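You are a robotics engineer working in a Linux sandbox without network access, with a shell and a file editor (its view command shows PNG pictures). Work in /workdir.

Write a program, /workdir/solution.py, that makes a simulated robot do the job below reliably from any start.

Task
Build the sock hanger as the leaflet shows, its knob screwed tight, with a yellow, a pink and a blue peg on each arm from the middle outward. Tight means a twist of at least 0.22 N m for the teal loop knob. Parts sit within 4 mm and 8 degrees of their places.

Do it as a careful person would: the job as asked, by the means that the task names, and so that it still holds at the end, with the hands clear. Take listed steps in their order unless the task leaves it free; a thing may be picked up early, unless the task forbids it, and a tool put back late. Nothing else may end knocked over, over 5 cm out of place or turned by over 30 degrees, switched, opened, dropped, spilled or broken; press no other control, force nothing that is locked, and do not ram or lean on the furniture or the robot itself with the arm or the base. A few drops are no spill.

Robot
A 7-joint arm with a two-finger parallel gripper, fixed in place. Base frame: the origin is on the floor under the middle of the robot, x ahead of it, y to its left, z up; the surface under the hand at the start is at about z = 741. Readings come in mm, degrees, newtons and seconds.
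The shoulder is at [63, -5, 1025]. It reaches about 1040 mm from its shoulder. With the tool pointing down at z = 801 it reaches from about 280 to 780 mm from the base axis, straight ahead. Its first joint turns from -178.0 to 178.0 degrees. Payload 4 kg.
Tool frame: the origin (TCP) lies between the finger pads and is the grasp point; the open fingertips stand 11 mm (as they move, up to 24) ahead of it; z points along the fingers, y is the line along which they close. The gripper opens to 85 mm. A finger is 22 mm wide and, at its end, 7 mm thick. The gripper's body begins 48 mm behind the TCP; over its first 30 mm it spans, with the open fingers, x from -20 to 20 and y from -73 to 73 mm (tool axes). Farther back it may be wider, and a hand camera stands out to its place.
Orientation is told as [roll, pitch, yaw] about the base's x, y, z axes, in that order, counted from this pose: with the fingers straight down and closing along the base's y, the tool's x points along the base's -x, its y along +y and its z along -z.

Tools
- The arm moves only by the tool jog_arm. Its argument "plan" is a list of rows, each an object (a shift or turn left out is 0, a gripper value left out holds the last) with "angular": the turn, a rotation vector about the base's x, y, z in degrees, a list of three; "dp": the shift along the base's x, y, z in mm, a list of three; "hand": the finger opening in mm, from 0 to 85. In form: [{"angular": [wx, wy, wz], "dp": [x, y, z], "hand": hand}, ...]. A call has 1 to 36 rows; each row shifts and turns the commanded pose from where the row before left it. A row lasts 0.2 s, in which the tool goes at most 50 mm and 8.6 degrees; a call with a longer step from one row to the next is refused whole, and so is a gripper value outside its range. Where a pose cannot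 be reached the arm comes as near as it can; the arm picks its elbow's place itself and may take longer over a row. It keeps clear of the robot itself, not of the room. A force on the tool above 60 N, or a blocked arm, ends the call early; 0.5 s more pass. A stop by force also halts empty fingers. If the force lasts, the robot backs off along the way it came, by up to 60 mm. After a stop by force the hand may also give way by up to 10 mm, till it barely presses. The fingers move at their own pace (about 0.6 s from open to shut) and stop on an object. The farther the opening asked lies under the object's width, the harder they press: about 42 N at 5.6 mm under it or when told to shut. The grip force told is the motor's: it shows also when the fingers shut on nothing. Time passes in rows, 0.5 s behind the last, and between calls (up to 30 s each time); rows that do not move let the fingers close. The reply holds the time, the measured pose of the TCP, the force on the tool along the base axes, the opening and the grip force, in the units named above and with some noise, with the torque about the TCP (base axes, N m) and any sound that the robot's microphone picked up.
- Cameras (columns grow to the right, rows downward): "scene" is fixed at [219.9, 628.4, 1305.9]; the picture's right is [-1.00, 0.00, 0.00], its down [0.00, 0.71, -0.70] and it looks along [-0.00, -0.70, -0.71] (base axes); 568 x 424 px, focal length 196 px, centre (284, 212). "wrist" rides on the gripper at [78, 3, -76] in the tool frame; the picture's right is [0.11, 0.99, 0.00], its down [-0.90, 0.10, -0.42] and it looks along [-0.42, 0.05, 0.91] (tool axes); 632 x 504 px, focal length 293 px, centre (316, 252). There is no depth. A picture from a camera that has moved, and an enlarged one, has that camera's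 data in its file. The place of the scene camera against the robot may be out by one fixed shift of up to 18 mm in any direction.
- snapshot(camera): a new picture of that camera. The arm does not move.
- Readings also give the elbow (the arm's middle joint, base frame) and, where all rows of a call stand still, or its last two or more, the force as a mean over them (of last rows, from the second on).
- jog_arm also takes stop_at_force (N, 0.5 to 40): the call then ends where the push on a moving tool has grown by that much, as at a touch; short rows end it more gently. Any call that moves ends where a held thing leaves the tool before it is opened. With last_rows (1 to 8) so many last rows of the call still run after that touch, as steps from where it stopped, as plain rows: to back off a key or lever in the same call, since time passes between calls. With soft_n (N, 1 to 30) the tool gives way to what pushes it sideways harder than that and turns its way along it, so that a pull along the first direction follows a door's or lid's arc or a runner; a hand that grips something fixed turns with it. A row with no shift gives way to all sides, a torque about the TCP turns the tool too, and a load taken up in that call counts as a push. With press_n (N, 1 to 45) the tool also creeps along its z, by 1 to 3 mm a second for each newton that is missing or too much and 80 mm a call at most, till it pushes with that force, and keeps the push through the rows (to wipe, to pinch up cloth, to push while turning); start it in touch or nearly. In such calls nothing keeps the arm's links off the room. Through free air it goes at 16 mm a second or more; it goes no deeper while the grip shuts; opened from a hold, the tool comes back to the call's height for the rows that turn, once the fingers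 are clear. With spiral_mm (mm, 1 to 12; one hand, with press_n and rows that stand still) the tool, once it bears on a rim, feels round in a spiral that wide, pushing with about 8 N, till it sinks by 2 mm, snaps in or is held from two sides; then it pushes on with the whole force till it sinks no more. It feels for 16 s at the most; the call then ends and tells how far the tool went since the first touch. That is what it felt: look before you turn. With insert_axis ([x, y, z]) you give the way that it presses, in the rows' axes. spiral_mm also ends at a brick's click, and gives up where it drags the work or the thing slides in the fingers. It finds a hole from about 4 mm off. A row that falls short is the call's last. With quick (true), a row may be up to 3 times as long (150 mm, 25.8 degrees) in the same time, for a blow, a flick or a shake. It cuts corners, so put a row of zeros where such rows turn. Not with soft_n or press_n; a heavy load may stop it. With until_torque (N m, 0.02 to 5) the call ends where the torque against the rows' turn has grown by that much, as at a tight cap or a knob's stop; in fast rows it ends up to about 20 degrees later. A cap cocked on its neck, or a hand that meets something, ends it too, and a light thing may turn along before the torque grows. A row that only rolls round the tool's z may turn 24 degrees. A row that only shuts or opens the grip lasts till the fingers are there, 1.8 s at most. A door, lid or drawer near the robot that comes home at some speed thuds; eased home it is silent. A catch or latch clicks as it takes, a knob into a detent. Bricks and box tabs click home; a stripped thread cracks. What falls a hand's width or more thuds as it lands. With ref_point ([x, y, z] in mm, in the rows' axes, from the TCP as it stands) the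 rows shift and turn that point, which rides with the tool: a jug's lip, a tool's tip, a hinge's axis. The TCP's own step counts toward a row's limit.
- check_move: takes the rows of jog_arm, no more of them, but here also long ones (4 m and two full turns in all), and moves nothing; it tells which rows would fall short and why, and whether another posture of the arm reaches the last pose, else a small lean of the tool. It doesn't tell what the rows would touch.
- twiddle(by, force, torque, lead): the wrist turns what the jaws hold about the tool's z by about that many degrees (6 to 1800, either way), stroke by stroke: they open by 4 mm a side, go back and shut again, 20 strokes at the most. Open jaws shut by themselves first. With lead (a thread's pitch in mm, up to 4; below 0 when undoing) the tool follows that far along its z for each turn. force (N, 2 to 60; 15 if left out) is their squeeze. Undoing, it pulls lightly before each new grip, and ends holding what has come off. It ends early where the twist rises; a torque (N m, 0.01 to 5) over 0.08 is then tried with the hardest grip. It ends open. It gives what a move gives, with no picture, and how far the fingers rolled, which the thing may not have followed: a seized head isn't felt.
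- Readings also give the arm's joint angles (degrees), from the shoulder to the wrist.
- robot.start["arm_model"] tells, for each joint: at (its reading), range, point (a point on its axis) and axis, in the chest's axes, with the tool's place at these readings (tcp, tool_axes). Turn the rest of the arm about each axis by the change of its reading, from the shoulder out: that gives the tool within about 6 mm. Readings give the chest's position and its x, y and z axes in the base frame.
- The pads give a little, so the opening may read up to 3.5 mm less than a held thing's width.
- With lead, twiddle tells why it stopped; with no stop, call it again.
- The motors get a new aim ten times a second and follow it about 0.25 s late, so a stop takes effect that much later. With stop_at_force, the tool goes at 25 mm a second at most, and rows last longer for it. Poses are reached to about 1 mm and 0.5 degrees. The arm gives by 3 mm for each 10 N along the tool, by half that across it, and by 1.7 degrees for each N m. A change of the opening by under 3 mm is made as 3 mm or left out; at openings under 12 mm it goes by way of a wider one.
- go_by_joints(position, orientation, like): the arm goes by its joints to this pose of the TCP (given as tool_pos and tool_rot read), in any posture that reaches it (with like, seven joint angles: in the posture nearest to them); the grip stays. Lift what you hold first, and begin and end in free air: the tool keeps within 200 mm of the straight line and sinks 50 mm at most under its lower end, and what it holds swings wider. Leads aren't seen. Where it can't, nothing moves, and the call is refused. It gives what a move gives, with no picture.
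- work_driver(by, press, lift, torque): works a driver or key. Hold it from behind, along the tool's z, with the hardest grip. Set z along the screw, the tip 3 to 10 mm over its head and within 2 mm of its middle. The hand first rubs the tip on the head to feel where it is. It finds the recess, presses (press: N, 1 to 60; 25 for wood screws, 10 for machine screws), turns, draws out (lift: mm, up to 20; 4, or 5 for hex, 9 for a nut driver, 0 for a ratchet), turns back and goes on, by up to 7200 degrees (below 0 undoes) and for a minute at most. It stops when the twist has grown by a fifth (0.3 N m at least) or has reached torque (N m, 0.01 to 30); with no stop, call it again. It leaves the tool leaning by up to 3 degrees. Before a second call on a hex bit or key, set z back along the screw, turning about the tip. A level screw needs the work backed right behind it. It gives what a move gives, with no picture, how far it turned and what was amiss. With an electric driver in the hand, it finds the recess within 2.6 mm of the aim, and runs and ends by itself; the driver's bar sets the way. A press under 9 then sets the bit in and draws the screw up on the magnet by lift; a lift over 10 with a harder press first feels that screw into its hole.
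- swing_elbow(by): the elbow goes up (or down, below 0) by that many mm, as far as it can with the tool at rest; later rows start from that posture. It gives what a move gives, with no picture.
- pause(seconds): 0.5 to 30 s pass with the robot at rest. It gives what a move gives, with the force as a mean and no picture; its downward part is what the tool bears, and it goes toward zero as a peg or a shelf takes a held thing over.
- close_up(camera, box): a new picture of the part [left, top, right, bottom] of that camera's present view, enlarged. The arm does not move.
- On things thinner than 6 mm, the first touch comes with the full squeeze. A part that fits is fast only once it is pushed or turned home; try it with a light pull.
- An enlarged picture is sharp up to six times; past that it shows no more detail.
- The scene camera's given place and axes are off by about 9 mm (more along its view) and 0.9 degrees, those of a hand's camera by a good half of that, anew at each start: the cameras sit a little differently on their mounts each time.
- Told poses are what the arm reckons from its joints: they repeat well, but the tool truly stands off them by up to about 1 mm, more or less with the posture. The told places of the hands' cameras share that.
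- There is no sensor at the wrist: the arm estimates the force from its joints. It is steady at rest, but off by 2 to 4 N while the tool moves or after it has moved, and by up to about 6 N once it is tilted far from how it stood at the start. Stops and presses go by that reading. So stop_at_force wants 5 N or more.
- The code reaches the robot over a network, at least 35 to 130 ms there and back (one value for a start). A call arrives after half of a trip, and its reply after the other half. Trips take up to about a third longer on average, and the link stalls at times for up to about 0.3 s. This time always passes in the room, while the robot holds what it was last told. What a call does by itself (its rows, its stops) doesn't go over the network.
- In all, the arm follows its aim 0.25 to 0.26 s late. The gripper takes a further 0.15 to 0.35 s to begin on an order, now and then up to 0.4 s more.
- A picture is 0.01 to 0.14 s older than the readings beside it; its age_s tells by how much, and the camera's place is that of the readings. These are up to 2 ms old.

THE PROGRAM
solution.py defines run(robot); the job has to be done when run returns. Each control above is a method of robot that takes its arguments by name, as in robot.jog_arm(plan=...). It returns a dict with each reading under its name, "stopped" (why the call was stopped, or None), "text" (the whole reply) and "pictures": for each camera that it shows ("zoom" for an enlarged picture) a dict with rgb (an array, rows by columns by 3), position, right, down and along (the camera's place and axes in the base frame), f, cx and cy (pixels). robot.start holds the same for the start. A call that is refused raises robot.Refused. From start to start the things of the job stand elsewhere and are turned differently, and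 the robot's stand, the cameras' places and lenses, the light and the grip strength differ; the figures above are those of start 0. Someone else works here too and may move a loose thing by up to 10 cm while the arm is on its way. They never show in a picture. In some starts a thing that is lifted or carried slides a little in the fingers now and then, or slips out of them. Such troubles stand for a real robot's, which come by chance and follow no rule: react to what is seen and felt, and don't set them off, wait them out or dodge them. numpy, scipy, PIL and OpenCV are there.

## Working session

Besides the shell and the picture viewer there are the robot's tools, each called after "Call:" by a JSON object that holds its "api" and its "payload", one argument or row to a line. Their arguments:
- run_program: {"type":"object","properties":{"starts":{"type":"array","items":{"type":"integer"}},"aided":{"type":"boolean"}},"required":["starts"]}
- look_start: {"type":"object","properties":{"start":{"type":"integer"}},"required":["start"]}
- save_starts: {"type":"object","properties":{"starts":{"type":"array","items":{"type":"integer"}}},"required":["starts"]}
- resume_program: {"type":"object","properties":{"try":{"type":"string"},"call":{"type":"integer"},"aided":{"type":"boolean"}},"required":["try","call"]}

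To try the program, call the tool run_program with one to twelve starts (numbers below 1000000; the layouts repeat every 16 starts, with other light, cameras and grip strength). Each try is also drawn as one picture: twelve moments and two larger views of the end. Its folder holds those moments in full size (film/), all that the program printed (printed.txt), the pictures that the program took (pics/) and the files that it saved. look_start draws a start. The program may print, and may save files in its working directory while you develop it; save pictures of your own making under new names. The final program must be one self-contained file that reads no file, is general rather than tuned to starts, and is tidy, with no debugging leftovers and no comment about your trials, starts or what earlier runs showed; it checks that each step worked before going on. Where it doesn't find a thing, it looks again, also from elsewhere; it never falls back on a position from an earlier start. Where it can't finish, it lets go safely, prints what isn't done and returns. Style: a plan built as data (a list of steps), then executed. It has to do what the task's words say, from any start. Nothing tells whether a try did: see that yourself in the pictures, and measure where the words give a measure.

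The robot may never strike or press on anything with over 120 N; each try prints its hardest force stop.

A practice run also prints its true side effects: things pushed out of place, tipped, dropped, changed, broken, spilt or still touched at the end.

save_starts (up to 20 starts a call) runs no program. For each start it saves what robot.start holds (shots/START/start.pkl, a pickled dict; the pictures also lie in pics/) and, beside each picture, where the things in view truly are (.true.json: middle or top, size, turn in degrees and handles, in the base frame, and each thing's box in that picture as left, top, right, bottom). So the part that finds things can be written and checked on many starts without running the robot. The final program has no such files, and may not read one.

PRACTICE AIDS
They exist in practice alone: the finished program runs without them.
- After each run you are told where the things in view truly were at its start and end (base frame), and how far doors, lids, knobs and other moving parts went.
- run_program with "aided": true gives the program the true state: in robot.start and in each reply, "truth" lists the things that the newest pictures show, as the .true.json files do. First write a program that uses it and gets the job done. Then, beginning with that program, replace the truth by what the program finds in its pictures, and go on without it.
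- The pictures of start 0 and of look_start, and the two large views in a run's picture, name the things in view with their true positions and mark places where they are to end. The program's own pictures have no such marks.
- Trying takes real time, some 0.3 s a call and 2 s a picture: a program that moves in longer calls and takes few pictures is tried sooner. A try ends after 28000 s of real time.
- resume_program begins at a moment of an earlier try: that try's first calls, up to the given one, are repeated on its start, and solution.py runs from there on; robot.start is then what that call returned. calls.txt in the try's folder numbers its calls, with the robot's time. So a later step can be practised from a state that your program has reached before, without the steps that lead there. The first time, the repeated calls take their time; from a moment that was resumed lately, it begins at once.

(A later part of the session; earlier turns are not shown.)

```bash
cd /workdir && cat src/40_arm* src/50_pilot*
```

```text
# ---------------------------------------------------------------- the arm

EMPTY = 4.0
GIVE = 0.3


def tool_frame(reading):
    return pose(Rotation.from_euler("xyz", reading["tool_rot"], degrees=True).as_matrix(), reading["tool_pos"]) @ DOWN


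def lean_and_spin(frame):
    """Splits a tool orientation into a spin about the vertical and a lean away from it."""
    lean = swing(-UP, frame[:3, 2])
    return turn_between(np.eye(4), lean), bearing((inverse(lean) @ frame @ DOWN)[:3, 0])


class Reach:
    """An elbow-up model of the arm, for judging poses before the robot is asked."""

    def __init__(self, start):
        model = start["arm_model"]
        base, shoulder, _, elbow, _, wrist, _ = np.array(model["point"])
        self.shoulder = np.array([base[0], base[1], shoulder[2]]) + start["chest position"]
        self.upper = np.linalg.norm(elbow - shoulder)
        self.fore = np.linalg.norm(wrist - elbow)
        self.hand = np.linalg.norm(model["tcp"] - wrist)

    def wrist(self, frames):
        return frames[..., :3, 3] - self.hand * frames[..., :3, 2] - self.shoulder

    def outward(self, point):
        return unit((point - self.shoulder) * (1, 1, 0))

    def joints(self, frames):
        """The seven joint angles for a frame or for each of a stack of frames."""
        wrist = self.wrist(frames)
        x, y, z = np.split(wrist, 3, axis=-1)
        bend = np.arccos(np.clip((x * x + y * y + z * z - self.upper ** 2 - self.fore ** 2) / (2 * self.upper * self.fore), -1, 1))
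        pitch = np.arctan2(np.hypot(x, y), z) + np.arctan2(self.upper * np.sin(bend), self.fore + self.upper * np.cos(bend))
        out = unit(wrist * (1, 1, 0))
        forearm = np.stack([out * np.cos(pitch) - UP * np.sin(pitch), np.cross(UP, out), out * np.sin(pitch) + UP * np.cos(pitch)], -2)
        rest = (forearm @ frames[..., :3, :3])[..., None, :, :]
        return np.degrees(np.concatenate([
            np.arctan2(y, x), pitch - bend, 0 * bend, bend, -np.arctan2(rest[..., 1, 2], rest[..., 0, 2]),
            np.arccos(np.clip(rest[..., 2, 2], -1, 1)), np.arctan2(rest[..., 2, 1], rest[..., 2, 0])], -1))

    def strain(self, frames):
        """Zero for a comfortable pose, growing toward the joints' ends, infinite beyond them."""
        bend, twist, flex, roll = np.moveaxis(self.joints(frames), -1, 0)[3:]
        shares = np.array([(36 - bend) / 20, (bend - 122) / 18, (abs(twist) - 70) / 50,
                           (35 - flex) / 20, (flex - 102) / 11, (abs(roll) - 140) / 32])
        return np.where(shares > 1, np.inf, np.maximum(shares, 0) ** 2).sum(0)

    def drawn_in(self, frame):
        """The frame, moved level toward the shoulder as far as the arm's length demands."""
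        wrist = self.wrist(frame)
        excess = np.hypot(*wrist[:2]) - np.sqrt((0.99 * (self.upper + self.fore)) ** 2 - wrist[2] ** 2)
        return shift(*(-max(excess, 0) * unit(wrist * (1, 1, 0)))) @ frame

    def winding(self, frame, joints):
        """The tool's spin, counted with the full turn that these joint angles stand for."""
        rough = bearing(self.wrist(frame)) + 0.7 * joints[4] + joints[6] - 180
        return rough + wrap(lean_and_spin(frame)[1] - rough)

    def line(self, start, goal, spin=None, step=40.0):
        """Frames, one a row, from start to goal; spin is the turn about the vertical on the way."""
        (lean, first), (last_lean, last) = lean_and_spin(start), lean_and_spin(goal)
        spin = wrap(last - first) if spin is None else spin
        rows = int(max(gap(start, goal)[0] / step, (abs(spin) + np.linalg.norm(last_lean - lean)) / 8)) + 1
        return [shift(*(start[:3, 3] + share * (goal - start)[:3, 3])) @ turn(*(lean + share * (last_lean - lean)))
                @ turn(z=first + share * spin) @ DOWN for share in np.arange(1, rows + 1) / rows]


class Arm:
    """The robot's controls in terms of frames, and its wrist camera."""

    def __init__(self, robot):
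        self.robot = robot
        self.reading = robot.start
        self.held = None
        self.reach = Reach(robot.start)
        self.lens = View(robot.snapshot(camera="wrist")["pictures"]["wrist"])
        self.mount = inverse(self.frame) @ self.lens.told
        self.fix = np.eye(4)
        self.balance = np.ones(3)

    @property
    def frame(self):
        return tool_frame(self.reading)

    @property
    def opening(self):
        return self.reading["opening"]

    @property
    def force(self):
        return np.array(self.reading.get("mean force", self.reading["ft_force"]))

    @property
    def wound_up(self):
        """Whether the elbow has drifted far to one side."""
        return abs(self.reading["joint angles"][2]) > 40

    def load(self, frame):
        """What the fingers hold, as a list, with the tool at that frame."""
        return [self.held.at(frame @ self.held.frame)] if self.held else []

    def do(self, control, **arguments):
        try:
            self.reading = getattr(self.robot, control)(**arguments)
        except self.robot.Refused as refusal:
            raise Trouble(f"{control} was refused: {refusal}") from None
        if self.held and self.opening < EMPTY:
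            lost, self.held = self.held, None
            raise Trouble(f"the {lost.kind} slipped out of the fingers")
        return self.reading

    def rows(self, frames):
        rows, here = [], self.frame
        for frame in frames:
            distance, degrees = gap(here, frame)
            parts = int(max(distance / 49, degrees / 8.5)) + 1
            rows += parts * [{"dp": ((frame - here)[:3, 3] / parts).tolist(),
                              "angular": (turn_between(here, frame) / parts).tolist()}]
            here = frame
        return rows

    def follow(self, frames, **options):
        """Goes through the frames and settles; gives the reason if the robot stopped short."""
        rows = self.rows(frames) + [{}, {}]
        for first in range(0, len(rows), 36):
            if self.do("jog_arm", plan=rows[first:first + 36], **options)["stopped"]:
                break
        return self.reading["stopped"]

    def slide(self, goal, step=40.0, **options):
        return self.follow(self.reach.line(self.frame, goal, step=step), **options)

    def creep(self, goal, force=7.0):
        """Moves slowly to the goal; tells whether it got there without meeting anything."""
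        way, free = unit((goal - self.frame)[:3, 3]), self.force
        for _ in range(2):
            if not self.slide(goal, 5, stop_at_force=force):
                return True
            note("  creep stop", gap(self.frame, goal), free, self.force, self.reading["ft_force"])  #D
            if (free - self.force) @ way > 0.7 * force:
                break
        return False

    def stir(self, radius):
        """Feels round in a level spiral, keeping the push that the hand has, and ends in its middle."""
        turns = np.linspace(0, 3, 31)[1:]
        self.follow([shift(*carry(turn(z=360 * done), (radius * min(1, done / 2), 0, 0))) @ self.frame for done in turns]
                    + [self.frame])

    def press(self, floor, free):
        """Pushes down, at most to the floor, till nothing yields any more; then takes the push off."""
        push = 0.0
        for _ in range(40):
            height = self.frame[2, 3]
            self.follow([shift(z=-1.2) @ self.frame])
            push, sunk = (self.force - free)[2], height - self.frame[2, 3]
            if push > 16 or (push > 8 and sunk < 0.6) or self.frame[2, 3] < floor:
                break
        note("  pressed", _, self.frame[2, 3] - floor, push)  #D
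        self.follow([shift(z=GIVE * push) @ self.frame])

    def spin_to(self, goal):
        """The turn about the vertical that leads to the goal within the wrist's range."""
        return self.reach.winding(goal, self.reach.joints(goal)) - self.reach.winding(self.frame, self.reading["joint angles"])

    def by_joints(self, goal):
        """Goes to the goal, if the robot finds a way, and ends with the elbow up."""
        orientation = Rotation.from_matrix((goal @ DOWN)[:3, :3]).as_euler("xyz", degrees=True)
        with contextlib.suppress(self.robot.Refused):
            self.reading = self.robot.go_by_joints(position=goal[:3, 3].tolist(), orientation=orientation.tolist(),
                                                   like=self.reach.joints(goal).tolist())
        note("  by joints", self.reading["joint angles"], self.reach.joints(goal), REC.log[-1][2].get("refused"))  #D

    def grip(self, opening):
        self.do("jog_arm", plan=[{"hand": float(np.clip(opening, 0, 85))}, {}, {}])

    def vantage(self, frame):
        """The camera of the whole picture with the tool at that frame."""
        view = copy.copy(self.lens)
        view.frame = frame @ self.mount @ self.fix
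        view.blockers = [Thing("fingers", finger_shape(round(self.opening)), frame)] + self.load(frame)
        return view

    def look(self, points=None, margin=8.0):
        """A picture, enlarged to the given points with a margin in mm round them."""
        whole = self.vantage(self.frame)
        middle, size = whole.size / 2, whole.size
        if points is not None:
            pixels = np.clip(whole.project(points), 0, whole.size)
            border = margin * whole.focus / max(carry(inverse(whole.frame), points)[:, 2].min(), 80)
            size = whole.size * np.clip(((np.ptp(pixels, axis=0) + 2 * border) / whole.size).max(), 1 / 6, 1)
            middle = np.clip((pixels.min(0) + pixels.max(0)) / 2, size / 2, whole.size - size / 2)
        corners = np.r_[middle - size / 2, middle + size / 2].round().astype(int).tolist()
        view = View(self.robot.close_up(camera="wrist", box=corners)["pictures"]["zoom"], self.fix, self.balance)
        view.tool = view.told @ inverse(self.mount)
        view.blockers = self.vantage(view.tool).blockers
        return view
# ---------------------------------------------------------------- getting about

CRUISE, HEADROOM = 255.0, 80.0


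class Pilot:
    """Takes the hand, and what it holds, through the scene without touching anything."""

    def __init__(self, arm, scene):
        self.arm, self.scene, self.reach = arm, scene, arm.reach

    def moving(self, frame):
        return [hand_at(frame, self.arm.opening)] + self.arm.load(frame)

    def room(self, frame):
        return min(self.scene.clearance(thing) for thing in self.moving(frame))

    def path(self, *corners, spin=None):
        legs = (self.reach.line(start, end, spin) for start, end in zip(corners, corners[1:]))
        return [corners[0]] + [self.reach.drawn_in(frame) for frame in itertools.chain(*legs)]

    def risk(self, frames):
        """Zero for a way that is easy on the joints and keeps well clear, infinite for one that may touch."""
        ends = [(frame[:3, 3], self.room(frame)) for frame in (frames[0], frames[-1])]
        squeeze = 0
        for frame in itertools.chain(*(self.reach.line(a, b, step=14) for a, b in zip(frames, frames[1:]))):
            room = self.room(frame)
            needed, wished = (min(most, *(there - 2 + slope * np.linalg.norm(frame[:3, 3] - end) for end, there in ends))
                              for most, slope in ((4, 0.01), (22, 0.2)))
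            if room < needed:
                return np.inf
            squeeze = max(squeeze, wished - room)
        return squeeze / 8 + 2 * any(self.reach.strain(frame) == np.inf for frame in frames[3:])

    def safest(self, paths):
        path = cheapest([(rank / 10, frames) for rank, frames in enumerate(paths)], self.risk)
        if not path:
            raise Trouble("there is no clear way for the hand")
        return path

    def climb(self, start):
        """The way from a frame up to where all that moves is higher than the hanger."""
        rise = self.scene.table + CRUISE - min(thing.bottom for thing in self.moving(start))
        if rise < 5:
            return [start]
        heading = bearing(-start[:3, 2])
        steps = [np.zeros(3), -50 * start[:3, 2]]
        steps += [carry(turn(z=heading + side), (length, 0, 5)) for length in (45, 90) for side in (0, -60, 60, -120, 120, 180)]
        return self.safest(self.path(start, shift(*step) @ start, shift(*step[:2], max(rise, step[2])) @ start)
                           for step in steps)

    def near(self, goal):
        distance, degrees = gap(self.arm.frame, goal)
        return distance < 15 and degrees < 4

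    def go(self, frames, strict=True):
        if len(frames) > 1:
            stopped = self.arm.follow(frames[1:])
            if stopped:
                raise Trouble(f"the arm was stopped: {stopped}")
            if strict and not self.near(frames[-1]):
                raise Trouble("the arm does not get where it is sent")

    def rise(self):
        self.go(self.climb(self.arm.frame))

    def hover(self, goal):
        """Goes to a safe height over the goal; by the joints, high up, if the straight way winds the arm up."""
        self.rise()
        start, end = self.arm.frame, self.climb(goal)[-1]
        spin, paths = self.arm.spin_to(end), []
        for extra in (0, 40, 80, 130, 180):
            up, over = (self.reach.drawn_in(shift(z=extra) @ frame) for frame in (start, end))
            paths.append(self.path(start, up)[:-1] + self.path(up, over, spin=spin) + self.path(over, end)[1:])
        self.go(self.safest(paths), strict=False)
        if self.arm.wound_up or not self.near(end):
            self.go(self.path(self.arm.frame, shift(z=HEADROOM) @ self.arm.frame), strict=False)
            self.arm.by_joints(self.reach.drawn_in(shift(z=HEADROOM) @ end))
            self.go(self.path(self.arm.frame, end))

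    def travel(self, goal):
        descent = self.climb(goal)[::-1]
        distance, degrees = gap(self.arm.frame, descent[0])
        if distance > 5 or degrees > 2:
            self.hover(goal)
        self.go(descent)

    def viewpoints(self, middle, distance, spins):
        """Tool frames whose camera has the point in the clear part of its picture."""
        sights = [unit(np.array([-0.17, aside, 1])) for aside in ((0, -0.5, 0.5) if self.arm.held else (0,))]
        for lean, side, spin, sight in itertools.product(range(-30, 61, 15), range(-40, 41, 20), spins, sights):
            frame = turn(z=bearing(self.reach.outward(middle))) @ turn(side, -lean) @ turn(z=spin) @ DOWN
            yield shift(*middle - carry(frame, distance * sight + self.arm.mount[:3, 3])) @ frame, carry(frame, sight)

    def look_at(self, points, distance, earlier=(), spins=range(60, 301, 30), but=()):
        """Takes a picture of the points, from another side than the earlier views."""
        middle, options = points.mean(0), []
        for frame, sight in self.viewpoints(middle, distance, spins):
            cost = 2 * self.reach.strain(frame) + (angle(sight, -UP) / 35) ** 2
            if cost < np.inf:
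                cost += gap(self.arm.frame, frame)[0] / 500 + abs(self.arm.spin_to(frame)) / 250
                cost += sum(4 * np.exp(-(angle(sight, middle - view.eye) / 24) ** 2) for view in earlier)
                options.append((cost, frame))

        def hidden(frame):
            if self.room(frame) < 20:
                return np.inf
            return 6 * np.mean(~self.arm.vantage(frame).shows(points, self.scene.things(*but)))

        frame = cheapest(options, hidden)
        if frame is None:
            raise Trouble("the camera cannot get a view")
        self.travel(frame)
        return self.arm.look(points)


def cheapest(options, surcharge):
    """The option, of (cost, option) pairs, that costs least with its slow-to-reckon surcharge."""
    lowest, choice = np.inf, None
    for cost, option in sorted(options, key=lambda pair: pair[0]):
        if cost >= lowest:
            break
        cost += surcharge(option)
        if cost < lowest:
            lowest, choice = cost, option
    return choice
```

```bash
cd /workdir && cat src/60_scout* src/65_planner*
```

```text
# ---------------------------------------------------------------- finding things

KIT = {"arm": 4, "cover": 1, "knob": 1, **dict.fromkeys(PEGS, 4)}
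SWEEPS = [(520, (70, 47, 24, 1)), (440, (-50, -25, 0, 25, 50, 75))]


class Scout:
    """Looks about and keeps the scene up to date."""

    def __init__(self, pilot):
        self.pilot, self.arm, self.scene = pilot, pilot.arm, pilot.scene
        self.overviews = []

    def survey(self):
        """Finds the stand, the leaflet, the rack and the tray, with the parts on them."""
        self.arm.grip(85)
        wanted = {"leaflet": self.find_leaflet, "rack": self.find_rack, "tray": self.find_tray}
        for radius, bearings in SWEEPS:
            for heading in bearings:
                self.pilot.travel(shift(*self.arm.reach.shoulder[:2], self.scene.table + 390) @ turn(z=heading)
                                  @ shift(radius) @ turn(y=-10) @ turn(z=-90) @ DOWN)
                self.overviews.append(self.arm.look())
            try:
                if not self.scene.hanger:
                    self.find_stand()
                for name, finder in wanted.items():
                    if name not in self.scene.fixtures:
                        self.scene.fixtures[name] = finder()
                return
            except Trouble as trouble:
                print(f"Looking again, as {trouble}.")
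        raise Trouble("the kit was not found")

    def find_stand(self):
        """Finds the stand and, on it, the camera's seat and colour cast and the kit's size."""
        arm, scene = self.arm, self.scene
        sightings = [(view, find_hub(view, (*view.eye[:2], ROUGH_TABLE + HUB_HEIGHT), 330)) for view in self.overviews]
        if not any(hub for _, hub in sightings):
            raise Trouble("the stand is not in sight")
        top, close = best(hub for _, hub in sightings if hub).frame[:3, 3], []
        for spin, distance in ((270, 210), (270, 270), (200, 210), (90, 210), (90, 270), (150, 240), (230, 240)):
            close.append(self.pilot.look_at(top + circle(55, 0), distance, close, [spin]))
            sightings = [pair for pair in sightings + [(close[-1], find_hub(close[-1], top, 70))] if pair[1]]
            if sum(view in close for view, _ in sightings) >= 5:
                fix, hub, scale, sway = calibrate(sightings)
                if sway < 1.5 and abs(scale - 1) < 0.1:
                    break
        else:
            raise Trouble("the views of the stand do not agree")
        scene.hanger = {"stand": Thing("stand", stand_shape(scale), hub),
                        "foot": Thing("foot", foot_shape(scale), hub @ shift(z=-scale * HUB_HEIGHT))}
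        scene.table, scene.scale, scene.kinds = hub[2, 3] - scale * HUB_HEIGHT, scale, kinds_of(scale)
        for view in close:
            view.correct(fix, 1)
        white = np.median(colours_at(carry(hub, scale * circle(HUB_RADIUS - 3, 0)), close), axis=0)
        arm.fix, arm.balance = fix, white.mean() / white
        for view in self.overviews:
            view.correct(fix, arm.balance)

    def find_leaflet(self):
        leaflet = find_leaflet(self.overviews, np.r_[self.scene.stand.middle[:2], self.scene.table])
        if leaflet.quality < 0.5:
            raise Trouble("the leaflet is not in sight")
        return leaflet

    def under(self, view):
        return np.r_[view.eye[:2], self.scene.table]

    def find_rack(self):
        def likeliest(racks, views):
            return max(racks, key=lambda rack: 8 * rack.quality + len(scene.pegs_on(rack, views)))

        scene = self.scene
        racks = [rack for view in self.overviews for rack in scene.mats("rack", [view], self.under(view), 420)]
        if racks:
            rack = likeliest(racks, self.overviews)
            views = self.two_views(rack.middle + 35 * UP, 160)
            rack = likeliest([fit(rack.at(rack.frame @ shift(x)), views, ON_TABLE, 8) for x in range(-96, 97, 8)], views)
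            pegs = scene.pegs_on(rack, views)
            note("rack", rack.frame, rack.quality, len(pegs))  #D
            if len(pegs) > 8:
                scene.loose += pegs
                return rack
        raise Trouble("the rack of pegs is not in sight")

    def find_tray(self):
        scene = self.scene
        arms = [fit(guess, [view]) for view in self.overviews
                for guess in scene.spots("arm", [view], self.under(view), 380)[:12]]
        if not arms or best(arms).quality < 0.4:
            raise Trouble("the arms are not in sight")
        middle = np.median([arm.middle for arm in arms if arm.quality > 0.75 * best(arms).quality], axis=0)
        middle += 35 * self.arm.reach.outward(middle)
        views = self.two_views(middle, 220)
        for name in ("arm", "cover", "knob"):
            self.take_stock(name, views, middle, 260)
        trays = scene.mats("tray", views, middle, 260)
        if not trays or best(trays).quality < 0.5:
            raise Trouble("the tray is not in sight")
        return best(trays)

    def two_views(self, middle, radius):
        views = []
        for _ in range(2):
            views.append(self.pilot.look_at(middle + circle(radius, 0, 16), 170 + 0.85 * radius, views,
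                                            but=self.scene.loose))
        return views

    def missing(self, name):
        return KIT[name] - sum(thing.kind == name for thing in self.scene.things() + self.arm.load(self.arm.frame))

    def take_stock(self, name, views, middle, half):
        """Notes the parts of a kind that the views show, with a closer look at doubtful ones."""
        scene = self.scene
        for part in scene.find(name, views, middle, half):
            if not self.missing(name):
                break
            if part.quality < 0.8:
                closer = self.two_views(part.middle, part.radius + 15)
                part = best([part] + scene.find(name, closer, part.middle, part.radius + 40))
            note("stock", name, part.frame, part.quality)  #D
            if part.quality > 0.6:
                scene.loose.append(part.at(scene.rested(part)))

    def restock(self, near):
        """Looks round a point, then elsewhere, till every part of the kit is accounted for."""
        scene = self.scene
        tray, rack = (scene.fixtures[name].middle for name in ("tray", "rack"))
        low = [np.r_[place[:2], scene.table + 20] for place in (near, scene.stand.middle, tray, rack, *near + circle(210, 0, 6))]
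        for middle in low[:4] + [scene.stand.middle + 45 * UP, rack + 77 * UP] + low[4:]:
            try:
                views = self.two_views(middle, 170)
            except Trouble:
                continue
            for part in list(scene.loose):
                core, others = carry(part.frame, part.shape.core), scene.things(part)
                if not hangs(part) and all(view.shows(core, others).mean() > 0.5 for view in views):
                    seen = scene.refit(part, views, (6, 6, 6, 6, 6, 6))
                    part.frame = scene.rested(seen)
                    if seen.quality < 0.6:
                        scene.loose.remove(part)
            for peg in scene.pegs_on(scene.fixtures["rack"], views):
                known = any(np.linalg.norm(peg.middle - part.middle) < 15 for part in scene.loose)
                if self.missing(peg.kind) and not known and scene.refit(peg, views, HANGING).quality > 0.55:
                    scene.loose.append(peg)
            for name in filter(self.missing, KIT):
                self.take_stock(name, views, middle, 200)
            if not any(map(self.missing, KIT)):
                return

    def check_hanger(self, glance=False):
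        """Makes sure of where the hanger stands; tells whether it has been moved.

        A glance is skipped where the camera has no good view of it.
        """
        scene, before = self.scene, self.scene.stand.frame
        points = np.vstack([carry(thing.frame, thing.shape.case.points) for thing in scene.hanger.values()])
        if glance and self.arm.vantage(self.arm.frame).shows(scene.hanger["foot"].points).mean() < 0.6:
            return False
        seen = scene.fit_hanger(before, [self.arm.look(points)])
        note("  hanger", inverse(before) @ seen.frame, seen.quality)  #D
        if seen.quality > 0.6 and glance:
            return False
        for _ in range(2):
            if seen.quality < 0.6:
                seen = scene.find_hanger(self.two_views(before[:3, 3], 260))
                note("  hanger sought", inverse(before) @ seen.frame, seen.quality)  #D
        if seen.quality < 0.5:
            raise Trouble("the stand is not in sight")
        scene.move_hanger(seen.frame)
        return max(gap(before, seen.frame)) > 3
# ---------------------------------------------------------------- choosing grips

BACK = 55.0


@dataclass(eq=False)
class Goal:
    """The frame in which a part is to be let go, and the one in which it will come to rest."""
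    frame: np.ndarray
    settled: np.ndarray = None
    cost: float = 0.0


@dataclass(eq=False)
class Move:
    part: Thing
    grip: Grip
    goal: Goal


class Planner:
    """Chooses grips that are in reach and clear of the surroundings at both ends of a move."""

    def __init__(self, reach, scene):
        self.reach, self.scene = reach, scene

    def lift_of(self, part):
        return self.scene.scale * SHANK_LENGTH + 8 if hangs(part) else 35

    def free_way(self, tool, opening, *but):
        return all(self.scene.clearance(hand_at(tool @ shift(z=-back), opening), *but) > 0.7 for back in (0, 25, BACK))

    def play(self, part, grip):
        """The widest gap beside each finger with which the hand gets to that grip, or 0."""
        tool = part.frame @ grip.frame
        lifted = (hand_at(shift(z=share * self.lift_of(part)) @ tool, grip.width) for share in (0, 0.5, 1))
        if (any(self.scene.clearance(hand, part) < 0.7 for hand in lifted)
                or part.clearance(hand_at(tool, grip.width + 14)) < 1):
            return 0
        return next((play for play in (10, 7, 5, 3.5, 2.5) if self.free_way(tool, grip.width + 3 * play, part)), 0)

    def drop(self, move):
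        """How far over its goal the part must be let go for the fingers to stay clear."""
        tool = move.goal.frame @ move.grip.frame
        drops = itertools.takewhile(lambda drop: self.free_way(shift(z=drop) @ tool, move.grip.width + 12, move.part),
                                    (11, 8, 5, 2.5, 1))
        return min(drops, default=np.inf)

    def effort(self, tools):
        strain = np.maximum(self.reach.strain(tools), self.reach.strain(shift(z=60) @ tools))
        return np.where(tools[..., 2, 2] < 0.1, strain, np.inf)

    def takings(self, part, grips):
        """Costs and grips with which the hand reaches the part from above."""
        tools = part.frame @ np.array([grip.frame for grip in grips])
        return [(grip.cost + effort, grip) for grip, tool, effort in zip(grips, tools, self.effort(tools))
                if tool[2, 2] < -0.4 and effort < np.inf]

    def can_take(self, part):
        kind = self.scene.kinds[part.kind]
        return any(self.play(part, grip) for _, grip in self.takings(part, kind.grips + kind.holds))

    def puttings(self, part, grip, goals):
        """Costs and moves that bring the part, so gripped, to goals within reach."""
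        efforts = self.effort(np.reshape([goal.frame for goal in goals], (-1, 4, 4)) @ grip.frame)
        return [(goal.cost + effort, Move(part, grip, goal)) for goal, effort in zip(goals, efforts) if effort < np.inf]

    def choose(self, parts, goals, holds=(), suits=lambda goal: True):
        """The easiest move of one of the parts to one of the goals, or None."""
        def surcharge(move):
            gaps = play(move.part, move.grip)
            cost = (10 - gaps) / 6 + self.drop(move) / 10 if gaps else np.inf
            return cost if cost < np.inf and suits(move.goal) else np.inf

        play = functools.cache(self.play)
        return cheapest([(first + second, move) for part in parts
                         for first, grip in self.takings(part, [*self.scene.kinds[part.kind].grips, *holds])
                         for second, move in self.puttings(part, grip, goals)], surcharge)

    def redirect(self, move, goals):
        """The move with the same grip to the easiest of the goals, or None."""
        return cheapest(self.puttings(move.part, move.grip, goals), lambda other: self.drop(other) / 10)

    def flat_spots(self):
        """Points on the tray's floor, and the handiest ones on the table between the fixtures."""
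        scene, spots = self.scene, []
        feet = np.vstack([carry(thing.frame, thing.shape.wire) for thing in (*scene.fixtures.values(), scene.hanger["foot"])])
        feet = feet[feet[:, 2] < scene.table + 15, :2]
        edges = ConvexHull(feet).equations
        grid = np.array(list(itertools.product(*map(np.arange, feet.min(0), feet.max(0), (20, 20)))))
        taken = np.vstack([carry(thing.frame, thing.shape.wire)[::3, :2] for thing in scene.things()])
        room = np.minimum(cdist(grid, taken).min(1), 30 - (grid @ edges[:, :2].T + edges[:, 2]).max(1))
        stretch = np.abs(np.linalg.norm(grid - self.reach.shoulder[:2], axis=1) - 550)
        for number in np.argsort(stretch / 4 - room):
            if room[number] > 55 and all(np.linalg.norm(grid[number] - spot[:2]) > 70 for spot in spots):
                spots.append(np.r_[grid[number], scene.table])
        bays = ((WALL_NEAR + WALL_FAR) / 2, (WALL_FAR + MAT_LENGTH / 2) / 2)
        return spots[:5] + list(carry(scene.fixtures["tray"].frame, [(x, y, 0) for x in bays for y in (-60, 0, 60)]))

    def resting_places(self, part):
        """Goals on the tray and on the table where the part has room to lie."""
        def laid(lie, bridging):
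            shape = Shape("teal", part.shape.solids[:1]) if bridging else part.shape
            return shift(*-carry(lie, shape.middle)[:2], 0.5 - carry(lie, shape.points)[:, 2].min()) @ lie

        def fits(frame):
            return tray.clearance(part.at(frame)) > 0.3 and scene.clearance(part.at(shift(z=8) @ frame), part, tray) > 8

        scene, kind, tray, goals = self.scene, self.scene.kinds[part.kind], self.scene.fixtures["tray"], []
        flats = [shift(*spot) @ turn(z=bearing(tray.frame[:3, 0]) + yaw) for spot in self.flat_spots() for yaw in range(0, 360, 30)]
        bridges = [tray.frame @ shift(*scene.scale * np.array([(WALL_NEAR + WALL_FAR) / 2, y, WALL_HEIGHT]))
                   @ turn(z=way + skew) @ shift(-7) for y in (-60, -20, 20, 60) for way in (0, 180) for skew in (0, -20, 20)]
        for lie in kind.lies:
            spin = min((turn(z=spin) for spin in kind.spins), key=lambda spin: angle((lie.released @ spin)[2, :3], part.frame[2, :3]))
            released, settled = (laid(way @ spin, lie.bridging) for way in (lie.released, lie.settled))
            goals += [Goal(base @ released, base @ settled, lie.cost) for base in (bridges if lie.bridging else flats)
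                      if fits(base @ released) and (not lie.bridging or fits(base @ settled))]
        return goals

    def vacant_hooks(self, part):
        scene, rack = self.scene, self.scene.fixtures["rack"]
        return [Goal(hook @ turn(z=spin), hook) for hook in scene.hooks(rack) for spin in (0, 180)
                if part.kind in PEGS and scene.clearance(part.at(hook), part, rack) > 3]

    def without(self, *parts):
        """A planner for the scene as it will be once these loose parts are gone."""
        scene = copy.copy(self.scene)
        scene.loose, scene.hanger = [part for part in scene.loose if part not in parts], dict(scene.hanger)
        return Planner(self.reach, scene)

    def stopover(self, part, goals, later=None):
        """The first move of the shortest chain that brings the part to one of the goals, or None.

        The moves after the first are made in the scene of the planner later.
        """
        @functools.cache
        def leads_on(stop, stops_left):
            if not stops_left:
                return later.choose([part.at(stop.settled)], goals)
            return later.choose([part.at(stop.settled)], [other for other in stops if other.cost < stop.cost], holds,
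                                lambda other: leads_on(other, stops_left - 1))

        later, holds = (later or self).without(part), self.scene.kinds[part.kind].holds
        stops = self.vacant_hooks(part) + self.resting_places(part)
        moves = (self.choose([part], stops, holds, functools.partial(leads_on, stops_left=count)) for count in range(3))
        return next(filter(None, moves), None)
```

```bash
cd /workdir && cat src/70_handler* src/80_builder*
```

```text
# ---------------------------------------------------------------- taking and putting

FIRM = 15.0


class Handler:
    """Picks parts up and puts them down."""

    def __init__(self, scout):
        self.scout, self.pilot, self.arm, self.scene = scout, scout.pilot, scout.arm, scout.scene
        self.planner = Planner(self.arm.reach, self.scene)
        self.move = None

    def reach_for(self, part, grip, slack):
        """Brings the open fingers round a part, after a last look at it."""
        arm, scene = self.arm, self.scene
        near = arm.reach.drawn_in(part.frame @ grip.frame @ shift(z=-BACK))
        self.pilot.rise()
        arm.grip(grip.width + 2 * self.planner.play(part, grip))
        self.pilot.hover(near)
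        if self.scout.check_hanger(glance=True):
            raise Trouble("the stand has been moved")
        self.pilot.travel(near)
        views = [arm.look(part.points, 20)]
        seen = scene.locate(part, views, slack, circle(5, 0, 6))
        note("  seen", inverse(part.frame) @ seen.frame, seen.quality)  #D
        if seen.quality < 0.5 or scene.righted(seen, views, part) is not seen:
            if part in scene.loose:
                scene.loose.remove(part)
            raise Trouble(f"the {part.kind} does not lie as expected")
        part.frame = seen.frame
        tool = part.frame @ grip.frame
        arm.slide(tool @ shift(z=-32))
        if not all(arm.creep(tool @ shift(z=-left)) for left in (18, 4, 0)) and gap(arm.frame, tool)[0] > 3:
            self.back_off()
            raise Trouble(f"the fingers met something on their way to the {part.kind}")

    def take(self, move):
        arm, part, grip, self.move = self.arm, move.part, move.grip, move
        note("take", part.kind, part.frame, "grip", grip.frame, grip.width, grip.cost, self.planner.play(part, grip))  #D
        self.reach_for(part, grip, HANGING if hangs(part) else (5, 5, 0.7, 2.5, 2.5, 5))
        arm.grip(0)
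        note("  shut", arm.opening, inverse(part.frame @ grip.frame) @ arm.frame, arm.force)  #D
        self.scene.loose.remove(part)
        if abs(arm.opening - grip.width) > 4:
            self.let_go(max(arm.opening, grip.width))
            raise Trouble(f"the fingers did not get the {part.kind}")
        arm.held = part.at(inverse(arm.frame) @ part.frame)
        arm.held.frame[1, 3] = inverse(grip.frame)[1, 3]
        arm.slide(shift(z=self.planner.lift_of(part)) @ arm.frame, 10)

    def view_held(self, points=np.zeros((0, 3))):
        """Measures how the part sits in the fingers, in a picture that also shows the points."""
        def slipped(tilt, sag):
            guess = held.at(shift(z=-sag) @ pads @ turn(y=tilt) @ inverse(pads) @ held.frame)
            return fit(guess, [view], (3, 0.7, 0.7, 1.5, 0.1 if blind else 6, 0.5), 3, self.scene.things(), view.tool)

        arm = self.arm
        view = arm.look(np.vstack([arm.load(arm.frame)[0].points, points]))
        held = view.blockers.pop()
        blind = held.kind in PEGS and end_on(inverse(arm.held.frame))
        pads = view.tool @ shift(z=fingertip(arm.opening) - 7)
        seen = slipped(0, 0)
        for enough, tilts, sags in ((0.75, (0, -7, 7, -15, 15), (0, 3, 7)), (0.5, range(-90, 91, 10), (0,))):
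            if seen.quality < enough:
                other = best(slipped(tilt, sag) for tilt in tilts for sag in sags)
                seen = other if other.quality > seen.quality + 0.2 else seen
        note("  held", inverse(held.frame) @ seen.frame, seen.quality, arm.opening, "blind" * blind)  #D
        arm.held = held.at(inverse(view.tool) @ (seen if seen.quality > 0.4 else held).frame, seen.quality)
        view.blockers += arm.load(view.tool)
        return view

    def line_up(self, host, seat):
        """Measures the held part and its host in one picture."""
        scene, view = self.scene, self.view_held(carry(host.frame @ seat, circle(40, 0)))
        if self.arm.held.quality <= 0.4:
            raise Trouble(f"the {self.arm.held.kind} sits askew in the fingers")
        if host is scene.stand:
            seen = scene.fit_hanger(host.frame, [view])
            note("  host", inverse(host.frame) @ seen.frame, seen.quality)  #D
            if seen.quality > 0.6:
                scene.move_hanger(seen.frame)
        elif host.kind == "arm":
            seen = scene.refit(host, [view], (3, 3, 0.1, 0.2, 0.2, 2))
            note("  host", inverse(host.frame) @ seen.frame, seen.quality)  #D
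            if seen.quality > 0.6:
                host.frame = seen.frame

    def aim(self, goals):
        """The easiest way on to one of the goals, with the part as it now sits in the fingers."""
        grip = Grip(inverse(self.arm.held.frame), self.move.grip.width, 0)
        move = self.planner.redirect(Move(self.move.part, grip, None), goals) or self.planner.redirect(self.move, goals)
        if not move:
            raise Trouble(f"the {self.arm.held.kind} cannot be set down with this grip")
        return move

    def enter(self, rim, radius):
        """Lowers the part by 6 mm from where it meets the rim, feeling round if it is held up."""
        arm = self.arm
        if not arm.creep(shift(z=1) @ rim):
            return False
        for step, sunk in ((4.5, 3.5), (2.5, 6)):
            arm.slide(shift(z=-step) @ arm.frame, 2)
            for share in (0.6, 1):
                if (arm.frame - rim)[2, 3] + sunk > 1.6:
                    note("  stir", sunk, (arm.frame - rim)[:3, 3], arm.force)  #D
                    arm.stir(share * radius)
            note("  entered", sunk, (arm.frame - rim)[:3, 3], arm.force)  #D
            if (arm.frame - rim)[2, 3] + sunk > 2.5:
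                return False
        return True

    def insert(self, host, seats, depth):
        """Lowers the held part by depth into the handiest of the host's seats and lets go; gives that seat."""
        def tool(height):
            return shift(z=height) @ host.frame @ seat @ inverse(arm.held.frame)

        arm, moved, snug = self.arm, True, host.kind == "arm"
        while moved:
            move = self.aim([Goal(host.frame @ seat) for seat in seats])
            seat, drop = inverse(host.frame) @ move.goal.frame, self.planner.drop(move)
            self.pilot.hover(tool(depth + 16))
            moved = self.scout.check_hanger(glance=host.kind == "rack")
        self.pilot.travel(tool(depth + 16))
        for radius in (2, 3, 4):
            for height in (7, 3):
                self.line_up(host, seat)
                arm.creep(tool(depth + height))
            free = arm.force
            if self.enter(tool(depth), radius):
                arm.creep(shift(z=(tool(drop) - arm.frame)[2, 3]) @ arm.frame, FIRM if snug else 7)
                if snug:
                    arm.press(tool(-2.5)[2, 3], free)
                self.view_held()
                off = inverse(host.frame @ seat) @ arm.frame @ arm.held.frame
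                note("  down", drop, off, arm.force - free)  #D
                if (arm.held.quality > 0.4 and np.hypot(*off[:2, 3]) < 4 and angle(off[:3, 2], UP) < 10
                        and off[2, 3] < max(drop + 3.5, depth - 12)):
                    self.let_go(move.grip.width)
                    return seat
            arm.slide(shift(z=(tool(depth + 10) - arm.frame)[2, 3]) @ arm.frame, 10)
            self.aim([Goal(host.frame @ seat)])
        raise Trouble(f"the {arm.held.kind} does not go in")

    def push_home(self, part, home):
        """Presses a part that stands proud down with the shut fingers."""
        def blocked(push):
            return 0 if all(self.planner.free_way(frame @ push.frame, 0, part) for frame in (part.frame, home)) else np.inf

        arm = self.arm
        push = cheapest(self.planner.takings(part.at(home), self.scene.kinds[part.kind].pushes), blocked)
        if not push:
            raise Trouble(f"the hand has no room over the {part.kind}")
        proud = (part.frame - home)[2, 3]
        tool = shift(z=proud) @ home @ push.frame
        note("push home", part.kind, proud)  #D
        self.pilot.rise()
        arm.grip(0)
        self.pilot.hover(shift(z=20) @ tool)
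        if not self.scout.check_hanger():
            self.pilot.travel(shift(z=20) @ tool)
            free = arm.force
            arm.creep(shift(z=min(3 - proud, 0)) @ tool, FIRM)
            arm.press(tool[2, 3] - proud - 2.5, free)
            arm.slide(shift(z=20) @ tool, 15)
            part.frame = home

    def set_down(self, goals):
        """Leaves the held part at the handiest of the resting places."""
        arm, scene, move = self.arm, self.scene, self.aim(goals)
        part, rack = move.part.at(move.goal.settled), scene.fixtures["rack"]
        note("set down", move.goal.frame)  #D
        if hangs(part):
            self.insert(rack, [inverse(rack.frame) @ move.goal.frame], scene.scale * SHANK_LENGTH)
        else:
            self.pilot.travel(shift(z=25) @ move.goal.frame @ move.grip.frame)
            self.view_held()
            arm.creep(shift(z=part.at(move.goal.frame).bottom - arm.load(arm.frame)[0].bottom + self.planner.drop(move)) @ arm.frame)
            self.let_go(move.grip.width)
        scene.loose.append(part)

    def unload(self):
        """Lays down what the fingers still hold."""
        if self.arm.held:
            self.set_down(self.planner.resting_places(self.move.part))

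    def back_off(self):
        self.arm.slide(self.arm.reach.drawn_in(self.arm.frame @ shift(z=-BACK)), 15)

    def let_go(self, width):
        self.arm.held = None
        self.arm.grip(width + 10)
        self.back_off()
# ---------------------------------------------------------------- the plan

TIGHT = 0.22
THREAD_PITCH = 1.25


@dataclass(frozen=True)
class Place:
    """Where a part belongs on its host, and how deep it goes in."""
    name: str
    kind: str
    host: str
    depth: float
    x: float = 0.0
    z: float = 0.0
    yaw: float = 0.0

    def seat(self, scale):
        return turn(z=self.yaw) @ shift(scale * self.x, 0, scale * self.z)


@dataclass(frozen=True)
class Step:
    """A method of the builder, with the places that it concerns."""
    title: str
    action: str
    places: tuple = ()


SOCKETS = tuple(Place(f"arm {side + 1}", "arm", "stand", TENON_DEPTH, SOCKET_OFFSET, yaw=90 * side) for side in range(4))
COVER = Place("cover", "cover", "stand", STUD_HEIGHT - BAR_HEIGHT, z=BAR_HEIGHT)
KNOB_STARTED = Place("knob", "knob", "stand", KNOB_LEAD_IN, z=STUD_HEIGHT - KNOB_LEAD_IN)
KNOB = Place("knob", "knob", "stand", 0, z=BAR_HEIGHT + COVER_HEIGHT)
SLOTS = [tuple(Place(f"{peg} on {socket.name}", peg, socket.name, SHANK_LENGTH, SLOT_FIRST + rank * SLOT_PITCH, BAR_HEIGHT)
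               for socket in SOCKETS) for rank, peg in enumerate(PEGS)]

PLAN = [
    Step("find the kit", "survey"),
    Step("clear the ground under the hanger", "clear_ground", (COVER, KNOB_STARTED)),
    Step("set the four arms into the hub", "mount", SOCKETS),
    Step("lay the cover on the arms", "mount", (COVER,)),
    Step("set the knob on the stud", "mount", (KNOB_STARTED,)),
    Step("screw the knob tight", "tighten", (*SOCKETS, COVER, KNOB)),
    Step("hang a yellow peg in each inner slot", "mount", SLOTS[0]),
    Step("hang a pink peg in each middle slot", "mount", SLOTS[1]),
    Step("hang a blue peg in each outer slot", "mount", SLOTS[2]),
    Step("check the whole hanger", "review", (*SOCKETS, COVER, KNOB, *itertools.chain(*SLOTS))),
]


def surely_tight(twists):
    """Whether the latest torque readings lie above the mark by more than their noise explains."""
    return any(np.mean(twists[-count:]) - 0.42 / np.sqrt(count) > TIGHT for count in range(3, len(twists) + 1))


class Builder:
    """Carries out the steps of the plan."""

    def __init__(self, robot):
        self.arm, self.scene = Arm(robot), Scene()
        self.pilot = Pilot(self.arm, self.scene)
        self.scout = Scout(self.pilot)
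        self.handler = Handler(self.scout)
        self.planner = self.handler.planner
        self.clamped = False

    def perform(self, step):
        """Does a step; after a mishap it takes stock and tries again, as long as it gets on."""
        mishaps = []
        while True:
            try:
                if mishaps and step.places:
                    self.recover(step.places)
                return getattr(self, step.action)(*step.places)
            except Trouble as trouble:
                mishaps.append(len(self.scene.hanger))
                if mishaps.count(mishaps[-1]) > 5:
                    raise
                print(f"Trying again to {step.title}, as {trouble}.")

    def recover(self, places):
        self.handler.unload()
        near = self.arm.frame[:3, 3]
        self.step_back()
        empty = [place for place in places if place.name not in self.scene.hanger and self.scout.missing(place.kind)]
        views = self.view_hanger() if empty else []
        for place in empty:
            part = self.sighting(place, views)
            if part and self.scout.missing(place.kind):
                self.scene.hanger[place.name] = part
                self.inspect(place, views)
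        self.scout.restock(near)

    def survey(self):
        self.scout.survey()
        note("scale", self.scene.scale * 100, "table", self.scene.table, "fix", self.arm.fix)  #D

    def home(self, place):
        return self.scene.hanger[place.host].frame @ place.seat(self.scene.scale)

    def model(self, place):
        return Thing(place.kind, self.scene.kinds[place.kind].shape, self.home(place))

    def goals(self, *places):
        return [Goal(self.home(place) @ turn(z=spin)) for place in places for spin in self.scene.kinds[place.kind].spins]

    def clear_ground(self, *places):
        """Moves those parts aside that the hand could no longer get at once the arms are on."""
        scene = self.scene
        for part in list(scene.loose):
            later = self.planner.without(*(other for other in scene.loose if other.kind == "arm"))
            later.scene.hanger.update({place.name: self.model(place) for place in SOCKETS})
            goals = self.goals(*(place for place in places if place.kind == part.kind))
            if goals and part in scene.loose and not later.can_take(part):
                self.shift_for_grip([part], goals, later)

    def mount(self, *places):
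        """Fills those places that are empty."""
        def awkward(part):
            return part.frame[2, 2] < 0.7 or np.linalg.norm((part.middle - scene.stand.middle)[:2]) < 200

        scene, name = self.scene, places[0].kind
        for _ in range(len(places) + 6):
            empty = [place for place in places if place.name not in scene.hanger]
            if not empty:
                return
            save_state(self.scout, name)  #D
            parts, goals = [part for part in scene.loose if part.kind == name], self.goals(*empty)
            move = self.planner.choose(filter(awkward, parts), goals) or self.planner.choose(parts, goals)
            if not move:
                self.shift_for_grip(parts, goals)
                continue
            place = min(empty, key=lambda place: gap(self.home(place), move.goal.frame)[0])
            host, seats = scene.hanger[place.host], [place.seat(scene.scale) @ turn(z=spin) for spin in scene.kinds[name].spins]
            self.handler.take(move)
            seat = self.handler.insert(host, seats, scene.scale * place.depth)
            scene.hanger[place.name] = move.part.at(host.frame @ seat)
            self.inspect(place, [self.arm.look(scene.hanger[place.name].points, 15)])
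        raise Trouble(f"no grip suits the {name}")

    def shift_for_grip(self, parts, goals, later=None):
        """Lays one of the parts down anew, so that it can be gripped as the goals require."""
        move = next(filter(None, (self.planner.stopover(part, goals, later) for part in parts)), None)
        if not move:
            raise Trouble("the part is out of the hand's reach" if parts else "a part is missing")
        self.handler.take(move)
        self.handler.set_down([move.goal])
        self.scout.restock(move.goal.frame[:3, 3])

    def sighting(self, place, views):
        """The part that the views show in its place or part way in, or None."""
        scene = self.scene
        part = scene.hanger.get(place.name, self.model(place))
        seen = scene.locate(part, views, (2, 2, 2, 3, 3, 5), [rise * UP for rise in np.arange(5, place.depth - 8, 6)])
        note("  sighting", place.name, inverse(self.home(place)) @ seen.frame, seen.quality)  #D
        return seen if seen.quality > 0.5 else None

    def seated(self, place, part):
        """Whether the part sits in its place; arms and cover lie a little askew till they are clamped."""
        home, spins = self.home(place), self.scene.kinds[place.kind].spins
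        skews = [gap(home @ turn(z=spin), part.frame)[1] for spin in spins]
        skew = angle(home[:3, 2], part.frame[:3, 2]) if len(spins) > 2 else min(skews)
        leeway = 2.7 if place.kind in PEGS else 4 if self.clamped else 6
        return np.linalg.norm(part.middle - part.at(home).middle) < leeway and skew < 8

    def inspect(self, place, views):
        """Makes sure that a part sits in its place, with a closer look and a push if need be."""
        scene, part = self.scene, self.scene.hanger[place.name]
        seen = self.sighting(place, views)
        for closer in range(3):
            if seen and self.seated(place, seen) and (closer or seen.quality > 0.65):
                break
            if closer:
                if not seen or seen.frame[2, 2] < 0.95 or not scene.kinds[place.kind].pushes:
                    break
                part.frame = seen.frame
                self.handler.push_home(part, self.home(place))
            self.step_back()
            seen = self.sighting(place, self.scout.two_views(part.middle, part.radius + 10))
        part.frame = (seen or part).frame
        if not seen or not self.seated(place, seen):
            del scene.hanger[place.name]
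            scene.loose += [part] if seen else []
            raise Trouble(f"the {place.name} is not in its place")

    def step_back(self):
        self.pilot.rise()
        self.arm.grip(85)
        self.scout.check_hanger()

    def view_hanger(self):
        views = self.scout.two_views(self.scene.stand.frame[:3, 3], 180)
        seen = self.scene.fit_hanger(self.scene.stand.frame, views)
        if seen.quality > 0.6:
            self.scene.move_hanger(seen.frame)
        return views

    def tighten(self, *clamped):
        """Runs the knob down its thread, then turns it on by small steps till the twist is enough."""
        arm, scene, knob = self.arm, self.scene, self.scene.hanger["knob"]
        save_state(self.scout, "tighten")  #D
        knob.frame = shift(*scene.stand.frame[:2, 3], knob.frame[2, 3]) @ turn(z=bearing(knob.frame[:3, 0]))
        upright = [grip for grip in scene.kinds["knob"].grips if grip.frame[2, 2] < -0.999]
        grip = cheapest([(abs(arm.reach.joints(knob.frame @ grip.frame)[6] - 60), grip) for grip in upright],
                        lambda grip: 0 if self.planner.play(knob, grip) else np.inf)
        if not grip:
            raise Trouble("the hand has no room over the knob")
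        self.handler.reach_for(knob, grip, (1, 1, 1, 0.01, 0.01, 10))
        twists = []
        if any(arm.do("twiddle", by=720, force=20, torque=0.1, lead=THREAD_PITCH)["stopped"] for _ in range(6)):
            arm.follow(arm.reach.line(arm.frame, pose((knob.frame @ grip.frame)[:3, :3], arm.frame[:3, 3]),
                                      arm.spin_to(knob.frame @ grip.frame)))
            arm.grip(0)
            while len(twists) < 80 and not surely_tight(twists):
                twists.append(arm.do("jog_arm", plan=[{"angular": [0, 0, -2]}, {}, {}])["wrist_torque"][2])
        note("twists", np.array(twists), arm.force)  #D
        self.handler.let_go(grip.width)
        self.pilot.rise()
        arm.grip(85)
        for place in clamped if twists else ():
            scene.hanger[place.name].frame = self.home(place)
        self.scout.check_hanger()
        views = self.view_hanger()
        knob.frame = best(fit(knob.at(knob.frame @ turn(z=yaw)), views, (1, 1, 3, 1, 1, 15), 3, scene.things(knob))
                          for yaw in range(0, 180, 20)).frame
        if not surely_tight(twists):
            raise Trouble("the knob does not get tight")
        self.clamped = True
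        for place in clamped:
            self.inspect(place, views)

    def review(self, *places):
        """Looks the hanger over, after hanging up any peg that has come off."""
        for place in places:
            self.mount(place)
        self.step_back()
        views = self.view_hanger()
        for place in places:
            self.inspect(place, views)

    def stand_clear(self):
        self.handler.unload()
        self.pilot.rise()
        self.arm.grip(85)
        self.arm.slide(self.arm.reach.drawn_in(shift(z=60) @ self.arm.frame))


def run(robot):
    builder, steps = Builder(robot), list(PLAN)
    try:
        while steps:
            builder.perform(steps[0])
            steps.pop(0)
        print("The hanger is built.")
    except Trouble as trouble:
        print(f"Stopped, as {trouble}. Not done: {'; '.join(step.title for step in steps)}.")
    try:
        builder.stand_clear()
    except Trouble as trouble:
        print(f"The hand is not clear, as {trouble}.")
```

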